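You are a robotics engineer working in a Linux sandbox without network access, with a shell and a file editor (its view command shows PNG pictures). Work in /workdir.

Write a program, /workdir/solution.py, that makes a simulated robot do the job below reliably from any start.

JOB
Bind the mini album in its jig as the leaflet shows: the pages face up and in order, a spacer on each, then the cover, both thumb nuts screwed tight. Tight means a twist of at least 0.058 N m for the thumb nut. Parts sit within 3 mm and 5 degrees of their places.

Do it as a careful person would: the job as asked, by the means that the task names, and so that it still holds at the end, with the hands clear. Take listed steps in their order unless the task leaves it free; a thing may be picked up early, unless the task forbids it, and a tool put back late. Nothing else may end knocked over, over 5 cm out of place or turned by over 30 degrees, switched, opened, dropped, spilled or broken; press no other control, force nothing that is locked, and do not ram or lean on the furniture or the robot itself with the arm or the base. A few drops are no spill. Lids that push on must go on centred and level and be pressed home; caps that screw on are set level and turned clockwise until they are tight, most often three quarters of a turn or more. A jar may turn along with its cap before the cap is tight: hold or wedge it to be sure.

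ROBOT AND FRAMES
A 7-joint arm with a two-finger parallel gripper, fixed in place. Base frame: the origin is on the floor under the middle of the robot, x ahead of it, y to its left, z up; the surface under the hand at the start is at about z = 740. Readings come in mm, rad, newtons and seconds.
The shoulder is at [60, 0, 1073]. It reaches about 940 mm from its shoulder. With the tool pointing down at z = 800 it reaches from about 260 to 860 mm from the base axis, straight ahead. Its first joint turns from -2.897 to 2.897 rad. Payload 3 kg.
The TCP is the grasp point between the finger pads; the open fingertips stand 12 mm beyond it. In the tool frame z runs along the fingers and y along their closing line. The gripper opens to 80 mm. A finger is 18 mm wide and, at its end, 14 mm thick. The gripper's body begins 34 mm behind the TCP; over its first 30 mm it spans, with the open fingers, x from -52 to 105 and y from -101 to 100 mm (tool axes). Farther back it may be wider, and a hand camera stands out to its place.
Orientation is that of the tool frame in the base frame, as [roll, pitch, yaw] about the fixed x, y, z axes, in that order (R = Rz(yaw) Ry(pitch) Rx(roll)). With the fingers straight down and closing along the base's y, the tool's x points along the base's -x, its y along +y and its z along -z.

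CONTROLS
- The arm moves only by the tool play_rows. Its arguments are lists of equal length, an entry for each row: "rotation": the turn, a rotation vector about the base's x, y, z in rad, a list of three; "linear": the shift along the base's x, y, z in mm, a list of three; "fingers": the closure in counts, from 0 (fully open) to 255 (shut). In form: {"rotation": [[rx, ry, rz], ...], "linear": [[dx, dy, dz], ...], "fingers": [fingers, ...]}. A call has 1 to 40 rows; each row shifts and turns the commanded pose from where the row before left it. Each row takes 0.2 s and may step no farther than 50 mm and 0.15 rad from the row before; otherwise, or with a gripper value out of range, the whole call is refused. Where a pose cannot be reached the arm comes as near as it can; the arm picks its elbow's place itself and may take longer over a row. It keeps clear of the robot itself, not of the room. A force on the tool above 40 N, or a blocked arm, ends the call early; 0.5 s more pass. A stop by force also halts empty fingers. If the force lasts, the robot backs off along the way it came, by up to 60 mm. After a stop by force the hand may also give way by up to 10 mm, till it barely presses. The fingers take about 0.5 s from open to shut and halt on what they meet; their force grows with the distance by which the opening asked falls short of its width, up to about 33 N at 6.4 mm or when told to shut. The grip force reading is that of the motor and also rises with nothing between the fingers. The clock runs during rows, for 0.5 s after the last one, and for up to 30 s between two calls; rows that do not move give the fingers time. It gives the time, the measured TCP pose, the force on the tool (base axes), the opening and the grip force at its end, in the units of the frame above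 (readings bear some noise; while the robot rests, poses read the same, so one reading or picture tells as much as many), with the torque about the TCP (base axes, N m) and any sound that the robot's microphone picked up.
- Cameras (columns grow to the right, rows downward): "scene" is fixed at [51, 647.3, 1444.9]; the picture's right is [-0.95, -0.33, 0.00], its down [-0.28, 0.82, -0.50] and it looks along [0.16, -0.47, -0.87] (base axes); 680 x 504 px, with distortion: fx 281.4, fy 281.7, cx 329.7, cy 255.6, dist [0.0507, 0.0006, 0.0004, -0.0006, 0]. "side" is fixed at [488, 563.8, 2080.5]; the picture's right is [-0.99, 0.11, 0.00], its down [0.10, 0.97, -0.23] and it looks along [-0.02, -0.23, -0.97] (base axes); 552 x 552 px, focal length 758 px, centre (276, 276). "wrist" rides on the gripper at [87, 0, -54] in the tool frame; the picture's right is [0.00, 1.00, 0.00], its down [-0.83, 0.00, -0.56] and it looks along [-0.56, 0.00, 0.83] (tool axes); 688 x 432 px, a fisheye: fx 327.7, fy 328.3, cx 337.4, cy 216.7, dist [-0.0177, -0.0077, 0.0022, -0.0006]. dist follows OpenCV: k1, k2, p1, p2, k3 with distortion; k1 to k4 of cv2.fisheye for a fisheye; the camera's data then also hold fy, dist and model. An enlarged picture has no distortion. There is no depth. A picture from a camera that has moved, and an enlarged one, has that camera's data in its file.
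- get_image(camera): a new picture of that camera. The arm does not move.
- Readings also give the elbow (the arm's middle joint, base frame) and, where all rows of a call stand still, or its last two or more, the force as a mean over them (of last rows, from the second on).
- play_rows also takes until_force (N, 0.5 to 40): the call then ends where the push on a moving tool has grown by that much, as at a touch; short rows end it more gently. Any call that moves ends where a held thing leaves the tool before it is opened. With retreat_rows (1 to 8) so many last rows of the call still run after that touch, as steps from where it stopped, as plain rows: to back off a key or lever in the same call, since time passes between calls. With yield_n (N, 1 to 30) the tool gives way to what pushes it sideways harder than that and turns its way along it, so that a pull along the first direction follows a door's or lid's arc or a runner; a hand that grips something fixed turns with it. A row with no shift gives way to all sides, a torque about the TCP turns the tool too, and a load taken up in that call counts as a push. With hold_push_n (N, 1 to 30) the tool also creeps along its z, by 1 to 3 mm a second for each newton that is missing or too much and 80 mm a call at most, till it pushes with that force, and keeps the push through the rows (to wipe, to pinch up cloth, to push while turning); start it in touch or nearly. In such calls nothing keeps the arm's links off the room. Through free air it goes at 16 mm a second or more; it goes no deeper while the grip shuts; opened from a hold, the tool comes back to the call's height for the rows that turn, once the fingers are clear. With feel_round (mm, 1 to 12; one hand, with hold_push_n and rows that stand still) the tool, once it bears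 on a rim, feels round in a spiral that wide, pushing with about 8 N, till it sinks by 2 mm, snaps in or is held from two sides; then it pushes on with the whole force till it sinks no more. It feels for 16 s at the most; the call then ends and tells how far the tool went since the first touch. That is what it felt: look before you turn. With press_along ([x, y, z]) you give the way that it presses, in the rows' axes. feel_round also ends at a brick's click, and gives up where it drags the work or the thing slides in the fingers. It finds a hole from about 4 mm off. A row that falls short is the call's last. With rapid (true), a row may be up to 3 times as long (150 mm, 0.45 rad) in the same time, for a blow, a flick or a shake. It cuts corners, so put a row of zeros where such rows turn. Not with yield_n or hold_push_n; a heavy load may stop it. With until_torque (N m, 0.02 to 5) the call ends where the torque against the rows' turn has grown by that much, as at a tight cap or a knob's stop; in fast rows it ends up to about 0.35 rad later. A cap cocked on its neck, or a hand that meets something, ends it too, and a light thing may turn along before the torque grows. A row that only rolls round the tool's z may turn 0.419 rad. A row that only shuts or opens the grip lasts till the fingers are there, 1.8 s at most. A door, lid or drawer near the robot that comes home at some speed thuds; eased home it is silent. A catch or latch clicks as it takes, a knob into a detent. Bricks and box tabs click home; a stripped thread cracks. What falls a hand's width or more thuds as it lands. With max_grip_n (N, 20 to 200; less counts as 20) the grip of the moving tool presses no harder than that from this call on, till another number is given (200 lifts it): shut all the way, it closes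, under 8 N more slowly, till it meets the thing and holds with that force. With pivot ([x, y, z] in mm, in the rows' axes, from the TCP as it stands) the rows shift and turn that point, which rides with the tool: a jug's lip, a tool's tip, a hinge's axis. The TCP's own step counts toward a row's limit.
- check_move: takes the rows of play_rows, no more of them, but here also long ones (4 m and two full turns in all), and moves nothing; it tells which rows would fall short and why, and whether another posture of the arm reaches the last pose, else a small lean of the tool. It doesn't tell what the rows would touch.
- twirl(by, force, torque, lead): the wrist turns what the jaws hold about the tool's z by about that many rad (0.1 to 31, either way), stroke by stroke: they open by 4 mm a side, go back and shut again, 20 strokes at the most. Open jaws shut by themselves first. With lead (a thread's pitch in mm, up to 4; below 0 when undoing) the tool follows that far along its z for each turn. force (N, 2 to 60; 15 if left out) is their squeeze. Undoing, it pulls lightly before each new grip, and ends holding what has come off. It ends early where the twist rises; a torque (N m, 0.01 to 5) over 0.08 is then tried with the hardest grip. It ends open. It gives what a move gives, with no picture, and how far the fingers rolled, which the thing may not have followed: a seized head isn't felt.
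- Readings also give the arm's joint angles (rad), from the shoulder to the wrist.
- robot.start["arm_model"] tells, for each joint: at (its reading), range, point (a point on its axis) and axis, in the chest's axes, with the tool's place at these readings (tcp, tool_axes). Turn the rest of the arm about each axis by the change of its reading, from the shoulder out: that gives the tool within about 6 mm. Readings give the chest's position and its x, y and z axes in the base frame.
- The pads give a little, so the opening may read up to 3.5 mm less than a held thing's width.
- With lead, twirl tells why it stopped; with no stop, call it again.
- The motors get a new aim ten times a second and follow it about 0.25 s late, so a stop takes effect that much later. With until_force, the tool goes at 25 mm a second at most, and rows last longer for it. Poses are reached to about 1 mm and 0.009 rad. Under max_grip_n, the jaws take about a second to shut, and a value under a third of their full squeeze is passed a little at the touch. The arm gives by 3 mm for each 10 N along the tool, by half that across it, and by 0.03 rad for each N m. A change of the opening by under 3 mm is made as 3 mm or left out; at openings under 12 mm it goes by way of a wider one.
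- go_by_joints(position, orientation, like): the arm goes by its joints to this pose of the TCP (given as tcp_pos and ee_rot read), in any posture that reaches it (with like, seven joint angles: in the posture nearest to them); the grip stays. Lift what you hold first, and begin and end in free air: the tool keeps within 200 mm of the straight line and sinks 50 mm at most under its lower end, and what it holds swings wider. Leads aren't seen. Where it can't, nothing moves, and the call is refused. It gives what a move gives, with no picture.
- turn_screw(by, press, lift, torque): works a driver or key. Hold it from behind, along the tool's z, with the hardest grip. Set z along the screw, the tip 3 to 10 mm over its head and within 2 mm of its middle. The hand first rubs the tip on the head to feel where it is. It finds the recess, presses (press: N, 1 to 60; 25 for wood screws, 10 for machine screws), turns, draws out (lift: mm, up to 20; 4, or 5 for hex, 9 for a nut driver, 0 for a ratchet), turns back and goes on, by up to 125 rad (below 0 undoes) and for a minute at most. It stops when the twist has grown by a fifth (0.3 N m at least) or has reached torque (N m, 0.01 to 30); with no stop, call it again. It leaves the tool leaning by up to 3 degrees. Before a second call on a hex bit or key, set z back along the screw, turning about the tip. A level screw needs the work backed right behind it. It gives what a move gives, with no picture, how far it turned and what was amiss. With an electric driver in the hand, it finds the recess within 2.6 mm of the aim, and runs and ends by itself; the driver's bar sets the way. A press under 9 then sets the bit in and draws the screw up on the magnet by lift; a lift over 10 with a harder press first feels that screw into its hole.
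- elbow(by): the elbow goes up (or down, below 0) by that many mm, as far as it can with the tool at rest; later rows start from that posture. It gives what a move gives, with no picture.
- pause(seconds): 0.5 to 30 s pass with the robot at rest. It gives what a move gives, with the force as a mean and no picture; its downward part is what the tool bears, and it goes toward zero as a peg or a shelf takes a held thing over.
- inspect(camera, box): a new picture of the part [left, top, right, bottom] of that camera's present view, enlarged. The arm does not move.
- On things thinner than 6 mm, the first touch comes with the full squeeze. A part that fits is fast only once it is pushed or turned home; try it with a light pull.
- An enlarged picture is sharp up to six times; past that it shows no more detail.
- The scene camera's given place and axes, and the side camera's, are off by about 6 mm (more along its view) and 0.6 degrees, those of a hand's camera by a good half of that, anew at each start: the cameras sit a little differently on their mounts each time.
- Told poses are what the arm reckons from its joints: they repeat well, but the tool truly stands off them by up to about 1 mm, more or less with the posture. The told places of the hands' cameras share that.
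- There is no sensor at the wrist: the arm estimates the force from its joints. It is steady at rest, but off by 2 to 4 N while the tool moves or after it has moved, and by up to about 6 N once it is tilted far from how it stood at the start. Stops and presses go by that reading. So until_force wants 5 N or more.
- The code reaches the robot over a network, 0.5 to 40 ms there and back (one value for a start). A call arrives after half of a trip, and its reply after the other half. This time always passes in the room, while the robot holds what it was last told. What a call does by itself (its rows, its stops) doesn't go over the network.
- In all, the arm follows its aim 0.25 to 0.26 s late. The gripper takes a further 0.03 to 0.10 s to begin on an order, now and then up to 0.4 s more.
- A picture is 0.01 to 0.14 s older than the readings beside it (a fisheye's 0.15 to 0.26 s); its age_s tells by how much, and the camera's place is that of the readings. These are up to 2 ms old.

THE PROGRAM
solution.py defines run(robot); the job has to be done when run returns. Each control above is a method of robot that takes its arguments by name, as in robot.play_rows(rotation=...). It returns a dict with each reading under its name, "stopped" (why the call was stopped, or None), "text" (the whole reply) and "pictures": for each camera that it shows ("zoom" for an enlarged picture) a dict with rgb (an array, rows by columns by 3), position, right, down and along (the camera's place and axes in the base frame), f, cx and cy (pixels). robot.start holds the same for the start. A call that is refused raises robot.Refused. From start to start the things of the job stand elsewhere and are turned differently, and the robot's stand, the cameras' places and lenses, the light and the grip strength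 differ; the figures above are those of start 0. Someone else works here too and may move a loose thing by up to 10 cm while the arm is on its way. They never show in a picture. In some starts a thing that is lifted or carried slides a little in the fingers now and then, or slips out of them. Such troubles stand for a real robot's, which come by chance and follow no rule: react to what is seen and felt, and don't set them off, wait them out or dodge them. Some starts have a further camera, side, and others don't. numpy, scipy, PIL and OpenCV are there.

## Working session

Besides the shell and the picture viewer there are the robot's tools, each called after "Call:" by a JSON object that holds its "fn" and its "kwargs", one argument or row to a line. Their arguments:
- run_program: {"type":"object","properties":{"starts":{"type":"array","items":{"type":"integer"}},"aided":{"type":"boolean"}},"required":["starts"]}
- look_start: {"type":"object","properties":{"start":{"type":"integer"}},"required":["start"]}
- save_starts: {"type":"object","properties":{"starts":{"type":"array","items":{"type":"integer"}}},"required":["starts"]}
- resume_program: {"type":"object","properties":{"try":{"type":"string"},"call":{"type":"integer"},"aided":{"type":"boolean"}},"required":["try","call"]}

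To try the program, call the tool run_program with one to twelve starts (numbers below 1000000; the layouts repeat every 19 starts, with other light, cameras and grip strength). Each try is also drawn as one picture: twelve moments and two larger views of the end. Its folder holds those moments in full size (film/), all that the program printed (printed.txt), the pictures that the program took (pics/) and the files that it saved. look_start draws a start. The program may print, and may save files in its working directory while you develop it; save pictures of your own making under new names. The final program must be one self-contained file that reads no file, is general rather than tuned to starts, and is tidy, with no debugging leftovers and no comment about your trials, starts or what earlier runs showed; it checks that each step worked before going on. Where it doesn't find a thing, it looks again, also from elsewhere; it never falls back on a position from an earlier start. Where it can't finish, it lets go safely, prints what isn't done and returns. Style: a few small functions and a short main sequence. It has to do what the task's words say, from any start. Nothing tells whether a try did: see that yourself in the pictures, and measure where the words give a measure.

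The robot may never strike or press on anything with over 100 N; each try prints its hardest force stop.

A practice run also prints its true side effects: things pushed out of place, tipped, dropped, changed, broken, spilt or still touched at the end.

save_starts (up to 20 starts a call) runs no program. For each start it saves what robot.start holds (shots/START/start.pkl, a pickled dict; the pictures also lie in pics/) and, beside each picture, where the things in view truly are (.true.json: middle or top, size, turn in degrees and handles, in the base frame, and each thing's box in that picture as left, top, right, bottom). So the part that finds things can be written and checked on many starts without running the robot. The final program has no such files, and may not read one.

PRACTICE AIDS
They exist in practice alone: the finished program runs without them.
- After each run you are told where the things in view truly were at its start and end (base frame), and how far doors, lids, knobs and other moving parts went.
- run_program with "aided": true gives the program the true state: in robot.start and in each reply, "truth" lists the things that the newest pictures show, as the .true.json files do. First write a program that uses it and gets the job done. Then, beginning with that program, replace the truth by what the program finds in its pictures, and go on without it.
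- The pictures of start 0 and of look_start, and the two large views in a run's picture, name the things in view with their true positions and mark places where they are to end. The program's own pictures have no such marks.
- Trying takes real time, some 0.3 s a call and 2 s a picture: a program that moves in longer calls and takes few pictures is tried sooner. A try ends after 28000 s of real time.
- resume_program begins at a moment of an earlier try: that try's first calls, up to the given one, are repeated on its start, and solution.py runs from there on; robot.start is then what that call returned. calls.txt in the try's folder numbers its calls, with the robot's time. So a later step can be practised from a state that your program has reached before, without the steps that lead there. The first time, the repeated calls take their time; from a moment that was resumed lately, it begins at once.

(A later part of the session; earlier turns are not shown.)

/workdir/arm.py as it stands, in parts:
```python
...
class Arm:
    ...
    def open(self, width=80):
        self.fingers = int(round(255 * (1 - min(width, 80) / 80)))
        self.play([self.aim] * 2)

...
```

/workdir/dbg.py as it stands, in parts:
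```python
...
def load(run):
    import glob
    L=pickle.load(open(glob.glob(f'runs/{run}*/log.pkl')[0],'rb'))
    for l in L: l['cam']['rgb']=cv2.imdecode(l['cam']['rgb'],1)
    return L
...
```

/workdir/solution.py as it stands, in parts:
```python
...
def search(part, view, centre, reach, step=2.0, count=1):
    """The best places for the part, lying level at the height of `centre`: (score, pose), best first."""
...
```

```bash
cd /workdir && ls runs/020_start41 runs/020_start41/film | head -40; tail -70 runs/020_start41/notes.txt | cut -c1-220; cat dbg.py t22.py t24.py summ.py
```

```text
runs/020_start41:
calls.txt
film
film.png
log.pkl
notes.txt
pics
printed.txt
solution.py

runs/020_start41/film:
00_0s.png
01_29s.png
02_57s.png
03_94s.png
04_120s.png
05_153s.png
06_191s.png
07_243s.png
08_305s.png
09_400s.png
10_499s.png
11_687s.png
[97]   seen 0.91 0.88 False [-30.  45.  -8.]
[97]   seen 0.8 0.65 False [18. 57. -8.]
[97]   seen 0.61 0.37 False [ 30. 249.  -8.]
[97]   seen 0.1 0.0 True [274.  72.  -9.]
[97]   seen 0.09 0.15 False [70. 35. -8.]
[97]   seen 0.08 0.0 True [152. -78.  -9.]
[97]   seen 0.07 0.0 True [158. -44.  -9.]
[98]   seen 0.93 0.73 False [-53.  50.  -8.]
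[98]   seen 0.72 0.67 False [ -1. 264.  -8.]
[98]   seen 0.58 0.52 False [18. 57. -8.]
[98]   seen 0.11 0.17 False [-59. 217.  -8.]
[98]   seen 0.11 0.17 False [ 86. 214.  -8.]
[98]   seen 0.11 0.19 False [ 36. 229.  -8.]
[98]   seen 0.1 0.17 False [124. 212.  -8.]
[99]   seen 0.92 1.0 False [-31.  39.  -8.]
[99]   seen 0.8 0.71 False [19. 57. -8.]
[99]   seen 0.59 0.35 False [ 28. 237.  -8.]
[99]   seen 0.11 0.0 True [274.  70.  -9.]
[99]   seen 0.08 0.0 True [266.   4.  -9.]
[99]   seen 0.07 0.0 True [ 238. -168.   -9.]
[99]   seen 0.06 0.0 True [272.  36.  -9.]
[100]   seen 0.9 0.69 False [-70.  39.  -8.]
[100]   seen 0.78 0.67 False [18. 57. -8.]
[100]   seen 0.6 0.4 False [-28. 238.  -8.]
[100]   seen 0.09 0.19 False [104. 200.  -8.]
[100]   seen 0.08 0.06 True [-288.   67.   -8.]
[100]   seen 0.08 0.15 False [156. 204.  -8.]
[100]   seen 0.06 0.17 False [ 66. 201.  -8.]
[101]   seen 0.92 1.0 False [-51.  39.  -8.]
[101]   seen 0.72 0.54 False [18. 57. -8.]
[101]   seen 0.62 0.5 False [  0. 238.  -8.]
[101]   seen 0.11 0.0 True [276.  72.  -9.]
[101]   seen 0.08 0.12 False [121. 200.  -8.]
[101]   seen 0.07 0.15 False [175. 203.  -8.]
[101]   seen 0.07 0.0 True [ 250. -112.   -9.]
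[102]   seen 0.88 0.62 False [-72.  44.  -8.]
[102]   seen 0.74 0.65 False [18. 57. -8.]
[102]   seen 0.62 0.4 False [-30. 249.  -8.]
[102]   seen 0.11 0.21 False [103. 207.  -8.]
[102]   seen 0.09 0.15 False [158. 210.  -8.]
[102]   seen 0.08 0.0 True [-290.   64.   -8.]
[102]   seen 0.07 0.15 False [ 15. 219.  -8.]
[103]   seen 0.92 0.88 False [-30.  44.  -8.]
[103]   seen 0.8 0.69 False [18. 57. -8.]
[103]   seen 0.62 0.37 False [ 30. 249.  -8.]
[103]   seen 0.09 0.0 True [274.  70.  -9.]
[103]   seen 0.08 0.15 False [71. 34. -8.]
[103]   seen 0.07 0.0 True [152. -82.  -9.]
[103]   seen 0.07 0.12 False [-36. 208.  -8.]
[104]   seen 0.9 0.77 False [-52.  50.  -8.]
[104]   seen 0.67 0.73 False [ -1. 265.  -8.]
[104]   seen 0.58 0.52 False [18. 57. -8.]
[104]   seen 0.11 0.19 False [-59. 217.  -8.]
[104]   seen 0.11 0.17 False [124. 213.  -8.]
[104]   seen 0.1 0.19 False [ 36. 229.  -8.]
[104]   seen 0.1 0.17 False [178. 217.  -8.]
[105]   seen 0.94 1.0 False [-31.  39.  -8.]
[105]   seen 0.82 0.69 False [19. 58. -8.]
[105]   seen 0.6 0.37 False [ 28. 238.  -8.]
[105]   seen 0.12 0.0 True [276.  70.  -9.]
[105]   seen 0.07 0.0 True [272.  42.  -9.]
[105]   seen 0.07 0.0 True [ 238. -168.   -9.]
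[105]   seen 0.07 0.0 True [154. -76.  -9.]
[106]   seen 0.89 0.73 False [-70.  39.  -8.]
[106]   seen 0.78 0.54 False [18. 57. -8.]
[106]   seen 0.61 0.4 False [-28. 238.  -8.]
[106]   seen 0.1 0.06 True [-288.   63.   -8.]
[106]   seen 0.09 0.19 False [104. 200.  -8.]
[106]   seen 0.09 0.15 False [156. 204.  -8.]
[106]   seen 0.07 0.0 True [-284.   34.   -8.]
from vis import *
import vis; vis.note=print
import pickle
np.set_printoptions(suppress=True,precision=2,linewidth=200)
def show(F): return f"{F[:3,3].round(2)} ypr {np.degrees(Rotation.from_matrix(F[:3,:3]).as_euler('ZYX')).round(2)}"
def overlay(part,view,F,reach=0.5,scale=1,im=None):
    if im is None: im=cv2.resize(view.camera['rgb'],None,fx=scale,fy=scale,interpolation=cv2.INTER_CUBIC)
    P=np.vstack(part.outline(carry(inverse(F),view.frame[:3,3])))[:,:3]
    for u in view.project(carry(F,P)): cv2.circle(im,tuple(int(x) for x in np.round(((u+.5)*scale-.5)*16)),12,(255,255,255),-1,cv2.LINE_AA,4)
    for u in match_edges(part,view,F,reach)[1]: cv2.circle(im,tuple(int(x) for x in np.round(((u+.5)*scale-.5)*16)),12,(0,255,0),-1,cv2.LINE_AA,4)
    return im
def save(n,im): cv2.imwrite(n,np.ascontiguousarray(im[:,:,::-1]))
def load(run):
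    import glob
    L=pickle.load(open(glob.glob(f'runs/{run}*/log.pkl')[0],'rb'))
    for l in L: l['cam']['rgb']=cv2.imdecode(l['cam']['rgb'],1)
    return L
def view_of(l): return View(l['cam'],l['mount'],l['white'])
from dbg import *
import sys
L=load(sys.argv[1])
ims=[cv2.resize(L[int(k)]['cam']['rgb'],None,fx=1,fy=1) for k in sys.argv[2:]]
h=max(i.shape[0] for i in ims)
ims=[np.pad(i,((0,h-i.shape[0]),(0,4),(0,0))) for i in ims]
print([i.shape for i in ims])
save('v/a.png',np.hstack(ims))
from dbg import *
import re,json
def album_of(run):
    N=open(f'runs/{run}/notes.txt').read()
    m=re.search(r'album \[(.*?)\] ypr \[(.*?)\] [\d.]+\n\[\d+\] leaf',N); p=np.array(m[1].split(),float); e=np.radians(np.array(m[2].split(),float))
    return pose(p,Rotation.from_euler('ZYX',e).as_rotvec())
if __name__=='__main__':
  run='017_start20'; L=load(run); A=album_of(run)
  ims=[]
  for k in (3,4,8,95):
    v=view_of(L[k]); v.mount=L[95]['mount']
    P=grid(np.arange(-110,110,.25),np.arange(70,-90,-.25),0)
    im=np.uint8(np.clip(v.sample(v.project(carry(A,P)))*220,0,255))
    for x in range(-100,101,10): cv2.line(im,((x+110)*4,0),((x+110)*4,640),(255,255,0) if x%50==0 else (0,200,200),1)
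    for y in range(-80,71,10): cv2.line(im,(0,(70-y)*4),(880,(70-y)*4),(255,255,0) if y%50==0 else (0,200,200),1)
    ims.append(im)
  save('v/a.png',np.vstack([np.hstack(ims[:2]),np.hstack(ims[2:])]))
  for s in range(19):
    T=json.load(open(f'shots/{s}/pics/000_scene.true.json'))['things']+json.load(open(f'shots/{s}/pics/000_wrist.true.json'))['things']
    b=[t for t in T if t['name']=='album back']
    if not b: print(s,'no back',set(t['name'] for t in T)); continue
    A=level(b[0]['centre'],np.radians(b[0]['yaw']))
    if A[:3,1]@A[:3,3]<0: A=A@pose(turn=np.pi*UP)
    sp=sorted({(*carry(inverse(A),t['centre'])[:2].round().tolist(),(t['yaw']-b[0]['yaw']+90)%180-90) for t in T if t['name']=='spacer strip'},key=lambda p:-p[1])
    print(s,sp[:2])
import sys,glob,re
for d in sorted(glob.glob(f'runs/{sys.argv[1]}_*'),key=lambda d:int(d.split('start')[1])):
    try: N=open(d+'/notes.txt').read().splitlines()
    except OSError: print(d,'no notes'); continue
    print('==',d,'levels',sum(' level ' in l for l in N),'| looks',N[-1].split(']')[0][1:],'|',N[-1][-14:])
    for l in N:
        w=l.split()
        odd=any(k in l for k in ('STOP','FAILED','CRACK','FAR'))
        if w[1]=='close':
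            q=float(re.search(r' ([\d.]+) \[',l)[1]); odd|=q<0.72
        if w[1]=='hold': odd|=float(w[2])>0 and 'slid' not in N[N.index(l)+1]
        if w[1]=='on': odd|=float(l.split(']')[1].split()[-1])>1.0
        if w[1]=='posts': odd|=max(abs(float(x)) for x in l.split('[')[2].split(']')[0].split())>1.3
        if w[1]=='PLACED':
            v=[float(x) for x in re.search(r'\[([^\]]*)\] ypr',l[6:])[1].split()]
            q=max(eval(re.findall(r'\[[^\[\]]*\]',l)[-1])); odd|=abs(v[2])>1.6 or q<0.75
        if w[1]=='level': odd|=float(re.search(r' q ([\d.]+)',l)[1])<0.6
        if w[1]=='nut':
            a,b=[[float(x) for x in g.split()] for g in re.findall(r'\[([^\]]*)\] ypr',l[6:])]
            odd|=max(abs(p-q) for p,q in zip(a,b))>1.3
        if w[1]=='twirl': odd|=w[2]!='0.11'
        if odd: print('  ',l[:int(sys.argv[2]) if len(sys.argv)>2 else 170])
```

```bash
cd /workdir && sed -n 1,60p runs/020_start48/notes.txt | cut -c1-220
```

```text
[-1] album guess 0.89 [ 522. -156.  759.] ypr [88.  0.  0.]
[0] album 0.93 0.97 [ 528.74 -164.05  753.16] ypr [90.21 -0.    0.02]
[8] mount [ 1.53 -1.08 -4.18] ypr [ 0.11 -0.13 -0.09] album [ 527.79 -162.37  758.97] ypr [-90.01   0.03  -0.08] 1.0
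[8] leaflet [183.08   0.23   1.06] -149 263
[9]   seen 0.77 1.0 True [-221.  -84.   -5.]
[9]   seen 0.25 0.24 True [-220.  -47.   -5.]
[9] hold -3.81 [-221.37  -84.43   -4.63] ypr [-3.31 -0.    0.08] lean 0.0 0.0 1.0 [109.6  97.6  69.9 118.6 117.6]
[10] close heart page 0.88 [443.33  58.79 753.81] ypr [-93.35  -0.1   -0.37] twist -2.59 1.742
[10] at grip [ 0.5 -0.1 -0. ] [1.9, 1.2, 1.1]
[11]   level 44 err [[-0.28, 0.34, 0.91], [-0.28, 0.23, 0.61]] q 0.89 off [[-0.28, 0.34], [-0.28, 0.23]] F 0.6 held [0.5 0.1 8.2] 57.1
[12]   level 37.5 err [[-0.01, 0.34, 0.0], [-0.01, 0.25, -0.34]] q 0.86 off [[-0.01, 0.34], [-0.01, 0.25]] F 0.9 held [0.3 0.1 8.2] 57.1
[13]   posts [-0.25  0.02 -0.1 ] 0.92
[13]   level 34 err [[-0.41, 0.25, -0.03], [-0.41, 0.1, -0.4]] q 0.84 off [[-0.16, 0.24], [-0.16, 0.06]] F 1.0 held [ 0.4 -0.1  8.3] 57.1
[14]   level 28.5 err [[-0.38, -0.5, 2.9], [-0.39, 0.16, 2.88]] q 0.84 off [[-0.38, -0.5], [-0.39, 0.16]] F 2.9 held [ 0.5 -0.2  7.5] 57.1
[15]   posts [ 0.01 -0.05 -0.16] 0.9
[15]   level 34 err [[-0.19, -0.59, 0.35], [-0.19, -0.23, 0.35]] q 0.86 off [[-0.21, -0.39], [-0.21, -0.34]] F -0.4 held [0.3 0.1 7.3] 57.1
[16]   level 28.5 err [[-0.4, 0.29, 2.56], [-0.4, 0.32, 2.59]] q 0.85 off [[-0.4, 0.29], [-0.4, 0.32]] F 6.7 held [ 0.5 -0.3  7.2] 57.1
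[17]   posts [-0.11  0.01  0.26] 0.87
[17]   level 34 err [[-0.42, -0.04, 1.04], [-0.42, 0.06, 1.05]] q 0.85 off [[-0.31, -0.15], [-0.31, 0.15]] F -0.5 held [ 0.4 -0.4  6.5] 57.1
[18]   level 28.5 err [[-0.26, 0.77, 2.74], [-0.26, 1.07, 3.12]] q 0.85 off [[-0.26, 0.77], [-0.26, 1.07]] F 8.2 held [ 0.5 -0.2  5.9] 57.1
[19]   posts [-0.05 -0.22 -0.21] 0.85
[19]   level 34 err [[0.1, -0.41, 0.64], [0.1, -0.25, 0.57]] q 0.83 off [[0.15, -0.15], [0.15, -0.08]] F 0.5 held [ 0.8 -0.2  5.5] 56.8
[20]   level 28.5 err [[0.27, -0.01, 0.11], [0.27, 0.04, 0.38]] q 0.84 off [[0.27, -0.01], [0.27, 0.04]] F 1.8 held [ 0.5 -0.3  5.4] 56.8
[20] STOP stopped in row 1: the force on the tool passed its limit at 57 N (the readings are from af [527.2, -162.7, 781.3] [0.3, 0.4, 0.4] 63.9 72.1
[21]   posts [ 0.12 -0.06  0.1 ] 1.0
[21] PLACED heart page [-0.29  0.19  0.37] ypr [-0.12  0.16 -0.01] [0.96, 0.96, 0.96, 0.73, 0.76, 0.05, 0.03, 0.04, 0.0] 78.3
[22]   seen 0.83 0.92 True [-26. -95.  -4.]
[22]   seen 0.81 0.91 True [ -28. -129.   -5.]
[22]   seen 0.81 0.91 True [ -30. -163.   -4.]
[22]   seen 0.8 0.87 True [ -34. -231.   -5.]
[22]   seen 0.79 0.91 True [ -32. -197.   -4.]
[22]   seen 0.7 0.45 True [-266.  -74.   -4.]
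[22]   seen 0.67 0.55 True [-170. -100.   -6.]
[22] hold -2.82 [ -27.95 -128.82   -4.52] ypr [-3.34 -0.03  0.08] lean 0.0 0.0 1.0 [55.7 39.1 63.7 54.9 96.2]
[23] close spacer strip 0.84 [ 399.41 -134.1   755.95] ypr [-93.37   0.01   0.09] twist -2.06 1.26
[23] at grip [0.2 0.2 0.2] [1.4, 0.8, 1.1]
[24]   level 44 err [[-0.58, 0.35, -0.01], [-0.58, 0.1, 0.26]] q 0.92 off [[-0.58, 0.35], [-0.58, 0.1]] F 1.3 held [-0.1 -0.1  8.6] 14.6
[25]   level 37.5 err [[0.33, 0.35, -0.78], [0.33, 0.07, -0.57]] q 0.91 off [[0.33, 0.35], [0.33, 0.07]] F 0.5 held [-0.1 -0.2  8.8] 14.6
[26]   posts [-0.    0.1  -0.09] 0.67
[26]   level 34 err [[0.38, -0.03, 0.55], [0.38, 0.51, 0.52]] q 0.91 off [[0.38, -0.18], [0.38, 0.47]] F 1.1 held [-0.2  0.   8.6] 14.6
[27]   level 28.5 err [[0.52, 0.64, 2.86], [0.52, 0.52, 3.35]] q 0.89 off [[0.52, 0.64], [0.52, 0.52]] F 6.2 held [-0.2 -0.   8.8] 14.6
[28]   posts [-0.14 -0.19  0.03] 0.84
[28]   level 34 err [[-0.38, -0.53, -0.07], [-0.38, -0.59, -0.26]] q 0.91 off [[-0.24, -0.34], [-0.24, -0.41]] F 1.2 held [-0.2 -0.   8.6] 14.6
[29]   level 28.5 err [[-0.17, 1.01, 3.06], [-0.17, 0.87, 3.24]] q 0.89 off [[-0.17, 1.01], [-0.17, 0.87]] F 7.7 held [-0.   0.1  8.8] 14.6
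[30]   posts [0.27 0.15 0.09] 0.83
[30]   level 34 err [[0.18, -0.04, -0.14], [0.18, -0.14, -0.07]] q 0.9 off [[-0.09, -0.29], [-0.09, -0.21]] F 0.0 held [ 0.  -0.   8.6] 14.6
[31]   level 28.5 err [[-0.13, -0.28, 0.17], [-0.13, -0.21, 0.16]] q 0.91 off [[-0.13, -0.28], [-0.13, -0.21]] F 0.5 held [ 0.1 -0.1  8.5] 14.6
[32]   posts [-0.04 -0.32 -0.11] 1.0
[32] PLACED spacer strip [-0.1  -0.15  0.04] ypr [ 0.01 -0.01 -0.  ] [0.96, 0.96, 0.01, 0.02, 0.01, 0.03, 0.03, 0.01] 124.8
[33]   seen 0.8 0.86 True [ 218. -159.   -6.]
[33]   seen 0.31 0.23 True [ 218. -122.   -6.]
[33] hold -3.22 [ 217.57 -159.04   -5.54] ypr [-0.3  -0.01  0.08] lean 0.0 0.0 1.0 [113.9 101.9  78.3  87.6  85.1]
[34] close star page 0.97 [ 368.31 -378.52  753.55] ypr [-90.53  -0.17  -0.29] twist -1.48 0.557
[34] at grip [ 0.4  0.2 -0.5] [1.2, 2.2, 1.0]
[35]   level 44 err [[0.0, 0.27, 0.84], [0.0, 0.2, 0.83]] q 0.86 off [[0.0, 0.27], [0.0, 0.2]] F 0.9 held [-0.1 -0.2  7.4] 57.1
[36]   level 37.5 err [[-0.04, 0.31, -0.01], [-0.04, 0.26, 0.21]] q 0.8 off [[-0.04, 0.31], [-0.04, 0.26]] F 1.6 held [-0.1 -0.3  7.7] 57.1
[37]   level 34 err [[0.19, 0.5, -0.19], [0.19, 0.47, 0.08]] q 0.77 off [[0.19, 0.5], [0.19, 0.47]] F 0.2 held [-0.2  0.   7.5] 57.1
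[38]   level 28.5 err [[0.28, -0.26, 0.41], [0.27, -0.27, -0.21]] q 0.81 off [[0.28, -0.26], [0.27, -0.27]] F 0.5 held [-0.4 -0.1  7.7] 57.1
[39]   posts [-0.07 -0.1  -0.1 ] 1.0
[39] PLACED star page [-0.31 -0.05  0.18] ypr [-0.1   0.09  0.02] [0.91, 0.91, 0.81, 0.37, 0.36, 0.07, 0.06] 163.1
```

```bash
cd /workdir && grep -n "" runs/020_start48/calls.txt | sed -n 40,75p | cut -c1-330; cat runs/020_start48/printed.txt | head; python t22.py 020_start48 18 20 21
```

```text
40:40 61.0 s inspect
41:41 62.8 s play_rows
42:42 62.8 s inspect
43:43 64.6 s play_rows
44:44 64.6 s inspect
45:45 66.3 s play_rows
46:46 66.4 s inspect
47:47 68.4 s play_rows
48:48 68.4 s inspect
49:49 70.9 s play_rows
50:50 72.1 s play_rows
51:51 73.6 s play_rows
52:52 77.2 s play_rows
53:53 78.3 s play_rows
54:54 78.3 s inspect
55:55 81.4 s play_rows
56:56 81.4 s get_image
57:57 87.1 s play_rows
58:58 87.1 s inspect
59:59 90.3 s play_rows
60:60 95.6 s play_rows
61:61 96.7 s play_rows
62:62 98.4 s play_rows
63:63 100.8 s play_rows
64:64 102.3 s play_rows
65:65 102.3 s inspect
66:66 104.2 s play_rows
67:67 104.2 s inspect
68:68 105.9 s play_rows
69:69 105.9 s inspect
70:70 107.5 s play_rows
71:71 107.6 s inspect
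72:72 109.2 s play_rows
73:73 109.2 s inspect
74:74 111.0 s play_rows
75:75 111.0 s inspect
[(688, 692, 3), (688, 692, 3), (688, 692, 3)]
```

View /workdir/v/a.png

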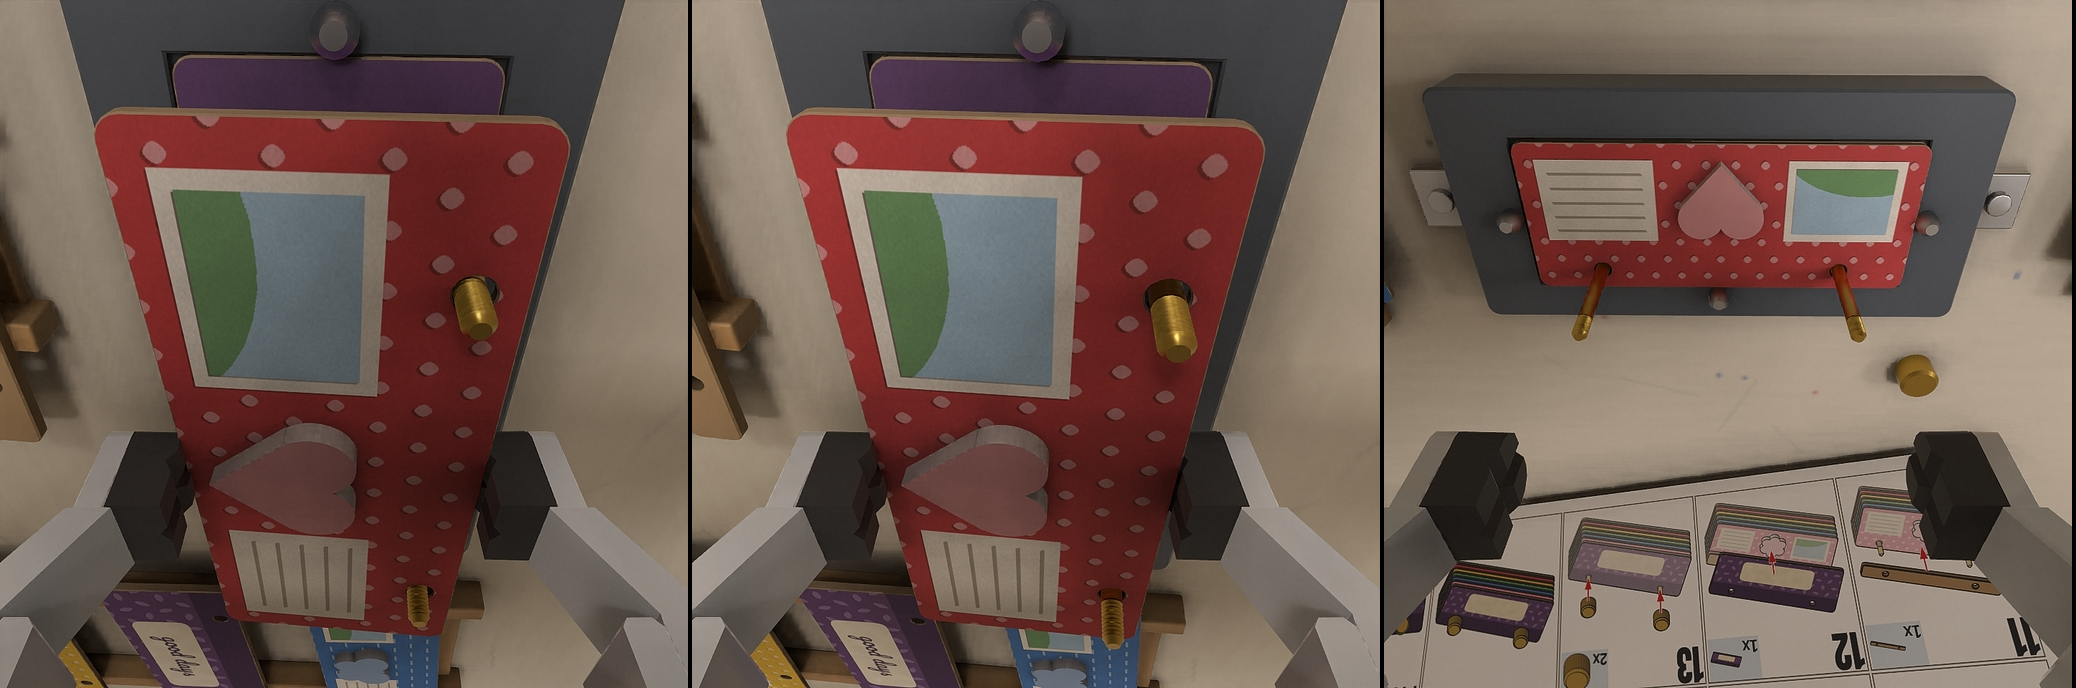

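```bash
cd /workdir && python - <<'E'
import pickle,numpy as np
np.set_printoptions(suppress=True,precision=2,linewidth=200)
s=pickle.load(open('shots/12/start.pkl','rb'))
print(s.keys())
import json
print(json.dumps(s['arm_model'],default=lambda x:np.array(x).tolist())[:2500])
for k in range(19):
    s=pickle.load(open(f'shots/{k}/start.pkl','rb')); print(k,s['chest position'],s['tcp_pos'],list(s['pictures']))
E
grep -h "STOP" runs/01[5-9]*/notes.txt runs/020*/notes.txt | cut -c1-200 | grep -v stretched | head -30; sed -n '/^\[12[5-9]\]\|^\[13[0-4]\]/p' runs/020_start50/notes.txt | cut -c1-200 | grep -v "seen 0.[01]"
```

```text
dict_keys(['stopped', 'text', 'clock', 'tcp_pos', 'ee_rot', 'force', 'moment', 'width', 'grasp_force', 'joint angles', 'elbow', 'chest position', 'chest axes', 'pictures', 'arm_model'])
{"at": [0.9149, -0.0185, 0.00489, 2.23297, -0.00052, 0.92694, 0.92031], "range": [[-2.86234, 2.86234], [-1.72788, 1.72788], [-2.86234, 2.86234], [0.10472, 3.03687], [-2.86234, 2.86234], [-0.57596, 3.12414], [-3.64774, 2.07694]], "point": [[60.0, 0.0, 0.0], [60.0, 0.0, 0.0], [56.4, -4.6, 315.9], [106.4, 61.0, 317.5], [322.5, 344.7, 153.0], [322.5, 344.7, 153.0], [375.9, 414.7, 46.0]], "axis": [[0.0, 0.0, 1.0], [-0.7926, 0.6098, 0.0], [-0.0113, -0.0147, 0.9998], [-0.7955, 0.6059, -0.0001], [0.4847, 0.6363, -0.6002], [-0.7957, 0.6057, -0.0005], [0.0005, -0.0002, -1.0]], "slides": [false, false, false, false, false, false, false], "tcp": [375.9, 414.7, -54.0], "tool_axes": [[-1.0, 0.0002, -0.0005], [0.0002, 1.0, -0.0002], [0.0005, -0.0002, -1.0]]}
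0 [-0.0, -0.0, 1073.1] [514.2, 221.0, 993.2] ['scene', 'wrist', 'side']
1 [0.1, -0.0, 1073.0] [375.6, 147.9, 1010.3] ['scene', 'wrist', 'side']
2 [-0.0, 0.2, 1072.9] [459.1, -146.5, 1058.7] ['scene', 'wrist', 'side']
3 [-0.0, -0.0, 1072.9] [185.6, 394.6, 1058.0] ['scene', 'wrist', 'side']
4 [-0.0, 0.1, 1072.9] [285.5, 464.8, 1013.3] ['scene', 'wrist', 'side']
5 [0.0, 0.0, 1073.1] [480.1, 69.3, 1060.6] ['scene', 'wrist', 'side']
6 [0.1, 0.1, 1072.9] [51.4, -524.5, 1018.1] ['scene', 'wrist', 'side']
7 [0.0, -0.0, 1073.1] [175.2, 335.1, 1083.4] ['scene', 'wrist', 'side']
8 [0.0, 0.0, 1073.1] [466.5, 133.4, 995.4] ['scene', 'wrist', 'side']
9 [-0.1, 0.1, 1073.1] [339.7, -346.2, 1091.4] ['scene', 'wrist', 'side']
10 [0.1, -0.1, 1073.0] [481.8, -9.7, 1070.7] ['scene', 'wrist', 'side']
11 [0.1, -0.0, 1073.0] [388.5, 138.7, 1095.4] ['scene', 'wrist', 'side']
12 [0.1, 0.1, 1073.1] [376.1, 414.7, 1019.0] ['scene', 'wrist', 'side']
13 [-0.1, 0.1, 1073.1] [467.6, 290.9, 1088.7] ['scene', 'wrist', 'side']
14 [0.0, 0.1, 1073.2] [362.1, -155.2, 1054.7] ['scene', 'wrist', 'side']
15 [-0.1, 0.0, 1073.2] [236.5, -326.5, 1043.3] ['scene', 'wrist', 'side']
16 [0.1, 0.0, 1073.1] [444.0, -146.4, 1096.5] ['scene', 'wrist', 'side']
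17 [-0.1, -0.1, 1073.2] [439.1, 205.0, 1065.3] ['scene', 'wrist', 'side']
18 [0.1, -0.0, 1073.0] [461.5, -149.7, 1045.9] ['scene', 'wrist', 'side']
[37] STOP stopped in row 9: the force on the tool changed by as much as was asked; the commanded pos [575.8, 341.9, 782.7] [-1.9, -1.3, -0.1] 15.1 165.6
[63] STOP stopped in row 6: the force on the tool changed by as much as was asked; the commanded pos [577.1, 341.9, 789.4] [-1.4, 0.9, 1.4] 15.1 234.1
[14] STOP stopped in row 9: the force on the tool changed by as much as was asked; the commanded pos [595.8, 293.6, 779.6] [-1.1, 0.5, -0.7] 57.1 58.1
[130] STOP stopped in row 9: the force on the tool changed by as much as was asked; the commanded pos [555.1, 321.5, 807.0] [-0.2, -0.7, 1.2] 17.2 583.7
[87] STOP stopped in row 22: the force on the tool changed by as much as was asked; the commanded po [526.8, 268.1, 771.1] [-2.8, -0.3, 0.5] 21.0 421.6
[95] STOP stopped in row 23: the force on the tool changed by as much as was asked; the commanded po [514.3, 280.1, 770.5] [-0.9, -0.5, 1.1] 20.5 479.7
[97] STOP stopped in row 21: the force on the tool changed by as much as was asked; the commanded po [540.3, 255.0, 770.9] [-1.8, -3.0, -0.1] 19.8 501.2
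[33] STOP stopped in row 8: the force on the tool changed by as much as was asked; the commanded pos [271.9, -504.9, 781.0] [1.4, 3.8, -0.3] 15.2 119.0
[79] STOP stopped in row 9: the force on the tool changed by as much as was asked; the commanded pos [-40.2, -491.7, 761.8] [1.1, 1.6, 0.4] 56.9 265.2
[124] STOP stopped in row 9: the force on the tool changed by as much as was asked; the commanded pos [-40.9, -492.7, 761.9] [-0.1, 1.2, 1.7] 56.9 408.6
[147] STOP stopped in row 8: the force on the tool changed by as much as was asked; the commanded pos [-41.4, -492.7, 761.9] [0.4, 2.8, 1.2] 56.9 481.2
[16] STOP stopped in row 8: the force on the tool changed by as much as was asked; the commanded pos [214.0, 528.3, 779.8] [-0.9, 1.7, 2.8] 57.1 64.6
[20] STOP stopped in row 1: the force on the tool passed its limit at 57 N (the readings are from af [527.2, -162.7, 781.3] [0.3, 0.4, 0.4] 63.9 72.1
[20] STOP stopped in row 8: the force on the tool changed by as much as was asked; the commanded pos [453.3, 366.3, 780.4] [2.3, -1.1, 1.6] 57.1 71.6
[125]   posts [0.35 0.08 0.37] 1.0
[125] PLACED album cover [-0.79  0.56  0.62] ypr [-0.22 -0.27  2.63] [0.9, 0.9, 0.9] 519.5
[126]   seen 0.87 1.0 True [-52.  98.  -9.]
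[126]   seen 0.81 0.88 False [165. 200.  -8.]
[126]   seen 0.69 0.46 False [-69. 245.  -8.]
[126] hold -2.91 [-51.72  98.26  -8.61] ypr [89.69 -0.05 -0.04] lean 0.0 0.0 1.0 [24.2 25.1 13.3  3.8 42.8]
[127] close thumb nut 0.96 [486.07 470.77 750.34] ypr [45. -0.  0.] twist -0.84 0.471
[127] at grip [-0.3  0.   0.2] [0.1, -1.2, 1.1]
[128] nut in hand [ 0.17 -0.22 -0.06] ypr [ 0.16  0.   -0.09] [-0.83  0.15  0.13] ypr [ 0.16  0.   -0.09] 0.58
[128] on tip [ 0.2  0.1 -0.2] [3.5, -1.1, 0.3] [0. 0.]
[128] twirl 0.11 None 19.548 [436.0, 410.5, 812.8] [2.0, -0.8, 0.8] 27.9 2.072 
[128] twirl 0.11 the twist at the wrist rose to the torque asked for 18.012 [437.0, 410.4, 811.4] [3.3, 0.0, 0.9] 27.0 1.096 
[128] twirl 0.11 the twist at the wrist rose to the torque asked for 0.035 [436.8, 410.8, 811.3] [2.7, -0.8, 0.4] 28.1 1.18 
[129] PLACED thumb nut [0.42 0.   0.59] ypr [ 0. -0. -0.] [1.0, 1.0] 708.0
[130]   seen 0.91 1.0 False [-52.  40.  -9.]
[130]   seen 0.8 0.81 False [164. 201.  -8.]
[130]   seen 0.69 0.48 False [-69. 245.  -8.]
[131]   seen 0.9 0.67 False [-73.  44.  -9.]
[131]   seen 0.8 1.0 True [165. 200.  -8.]
[131] hold 4.33 [165.23 199.56  -8.33] ypr [179.69   0.04  -0.05] lean 0.25 0.0 0.9999999999999999 [15.7 13.3 -6.   5.5 13.1]
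[132] close thumb nut 1.0 [710.4  390.22 750.54] ypr [135.  -0.  -0.] twist 1.06 -1.958
[132] at grip [-0.1 -0.2  0.3] [2.6, -0.5, 2.3]
[132] GRASP FAILED 0.0
[133]   seen 0.92 0.88 False [-31.  46.  -9.]
[133]   seen 0.71 0.62 False [-37. 259.  -8.]
[133]   seen 0.43 0.44 False [195. 260.  -8.]
[134]   seen 0.93 0.75 False [-53.  51.  -9.]
[134]   seen 0.73 0.81 False [-71. 271.  -8.]
[134]   seen 0.71 0.81 True [196. 260.  -8.]
[134]   seen 0.3 0.19 True [190. 246.  -8.]
[134] hold -0.76 [196.03 259.62  -8.24] ypr [179.69   0.04  -0.05] lean 0.0 0.0 1.0 [45.9 32.   5.  42.4 10.7]
[134] STOP , approached as far as the arm can: row 20 (row 20: the arm is stretched; short by 21.0 mm [765.0, 391.8, 835.3] [1.4, -0.9, 1.7] 79.9 745.2
```

```bash
cd /workdir && python t22.py 020_start50 131 132 134 136
```

```text
[(688, 692, 3), (688, 692, 3), (688, 692, 3), (688, 692, 3)]
```

View /workdir/v/a.png

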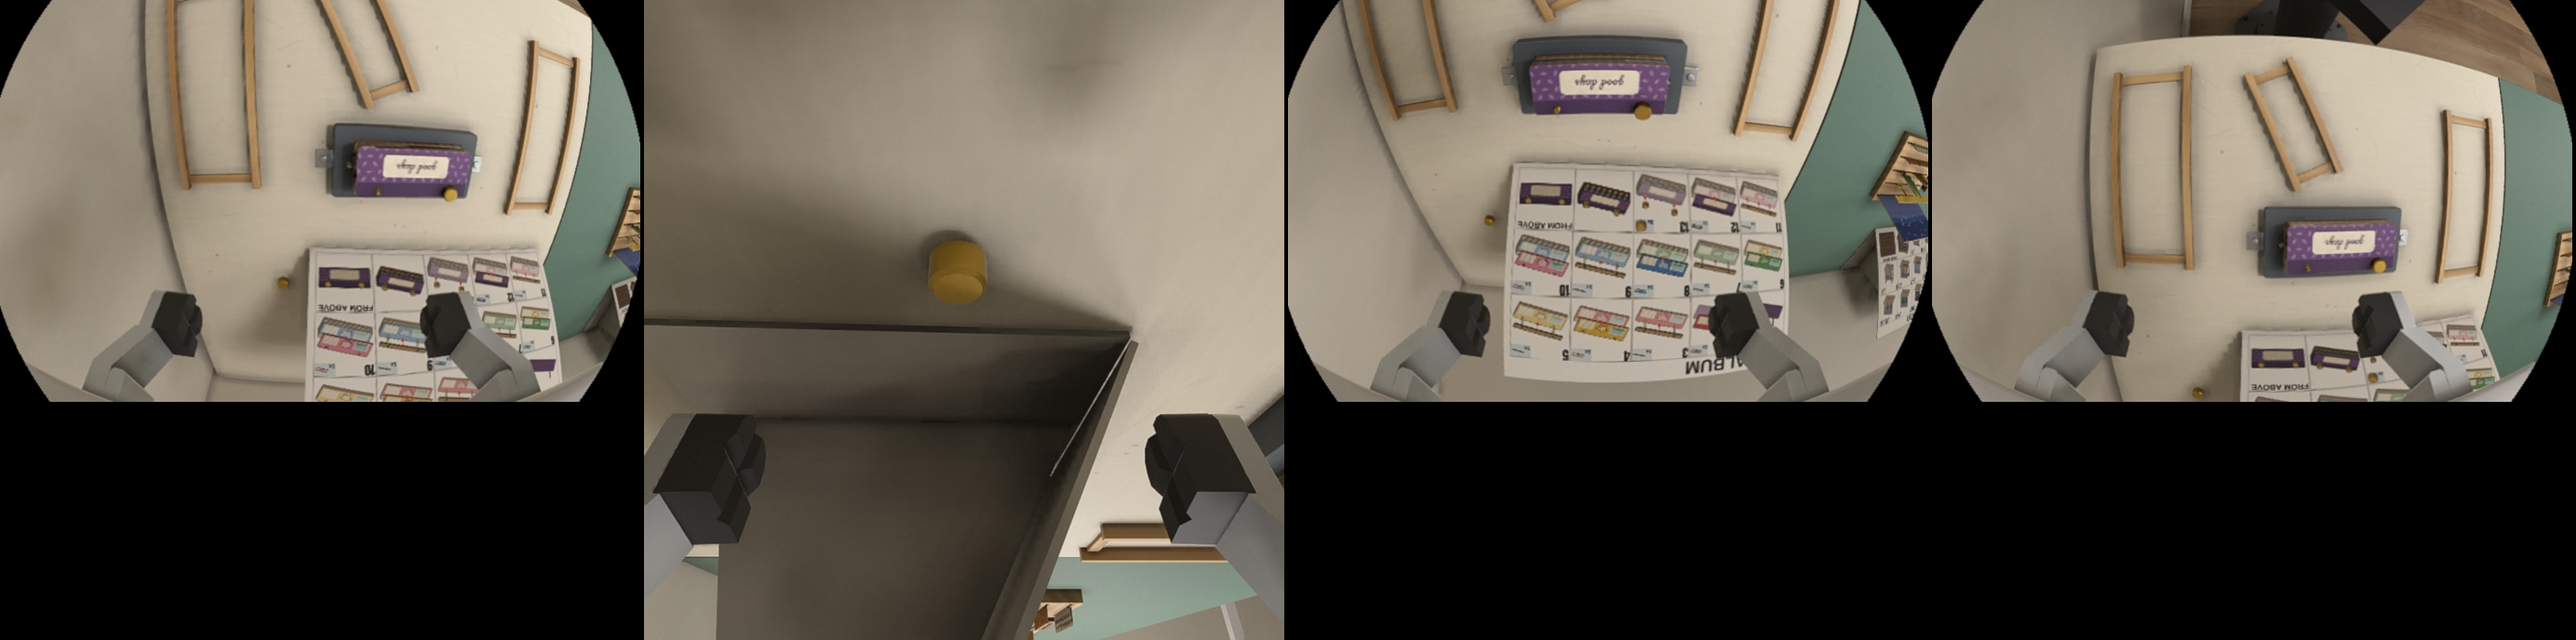

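```bash
cd /workdir && python - <<'E'
import glob,re
for d in sorted(glob.glob('runs/0*_start*')):
    try: N=open(d+'/notes.txt').read().splitlines()
    except OSError: continue
    out=[];prev=None;nom=0
    for l in N:
        w=l.split()
        if len(w)<2: continue
        if w[1]=='close': name=w[2]; prev=None
        if w[1]=='level' and 'held' in l:
            h=[float(x) for x in re.search(r'held \[([^\]]*)\]',l)[1].split()]
            if prev is None:
                if (abs(h[0])>1.5 and abs(abs(h[0])-14)>1.5) or abs(h[2]-8.3)>1.5: out.append(f'{w[0]}{name}{h}')
            prev=h
        if 'FAILED' in l: out.append(f'{w[0]}FAILED {name} {w[-1]}')
        if 'left the' in l: out.append('SLIP')
    print(d[5:],len(N),out)
E
grep -l "left the tool" runs/*/* 2>/dev/null | grep -v solution.py | head
```

```text
008_start0 151 ['SLIP']
009_start0 43 []
009_start9 43 []
010_start0 78 []
011_start0 12 []
012_start0 10 []
013_start22 9 []
013_start24 10 []
013_start26 11 []
013_start31 10 []
013_start32 9 []
013_start34 9 []
013_start35 9 []
013_start36 9 []
014_start0 33 []
015_start22 8 []
015_start26 8 []
015_start31 8 []
015_start35 8 []
015_start36 8 []
016_start19 179 ['[18]spacer[-0.9, 0.0, 10.0]', '[24]FAILED spacer 0.0', '[108]spacer[-0.1, -0.1, 9.9]']
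016_start20 163 ['[74]spacer[-1.6, 0.2, 8.9]']
017_start19 225 ['[106]FAILED spacer 0.6']
017_start20 237 ['[27]star[18.3, -0.1, 7.1]', '[87]FAILED spacer 21.0', '[95]FAILED spacer 20.5', '[97]FAILED spacer 19.8']
018_start19 284 ['[73]spacer[-0.2, -0.3, 9.9]']
018_start20 229 []
018_start32 338 []
019_start40 230 ['[130]FAILED thumb 0.0']
019_start41 306 ['[140]FAILED thumb 0.0']
019_start42 358 ['[107]FAILED thumb 0.0', '[133]FAILED thumb 11.8', '[135]FAILED thumb 11.8']
019_start43 202 ['[80]spacer[-1.0, -0.2, 10.1]']
019_start44 248 ['[19]spacer[-2.0, 0.5, 9.7]', '[81]spacer[-0.6, 0.2, 10.3]']
019_start45 288 ['[87]spacer[2.0, 0.3, 8.1]']
019_start46 188 []
019_start47 200 []
020_start41 287 []
020_start42 195 []
020_start45 211 []
020_start47 209 []
020_start48 237 []
020_start49 205 []
020_start50 336 ['[132]FAILED thumb 0.0']
runs/003_start0/printed.txt
runs/008_start0/notes.txt
```

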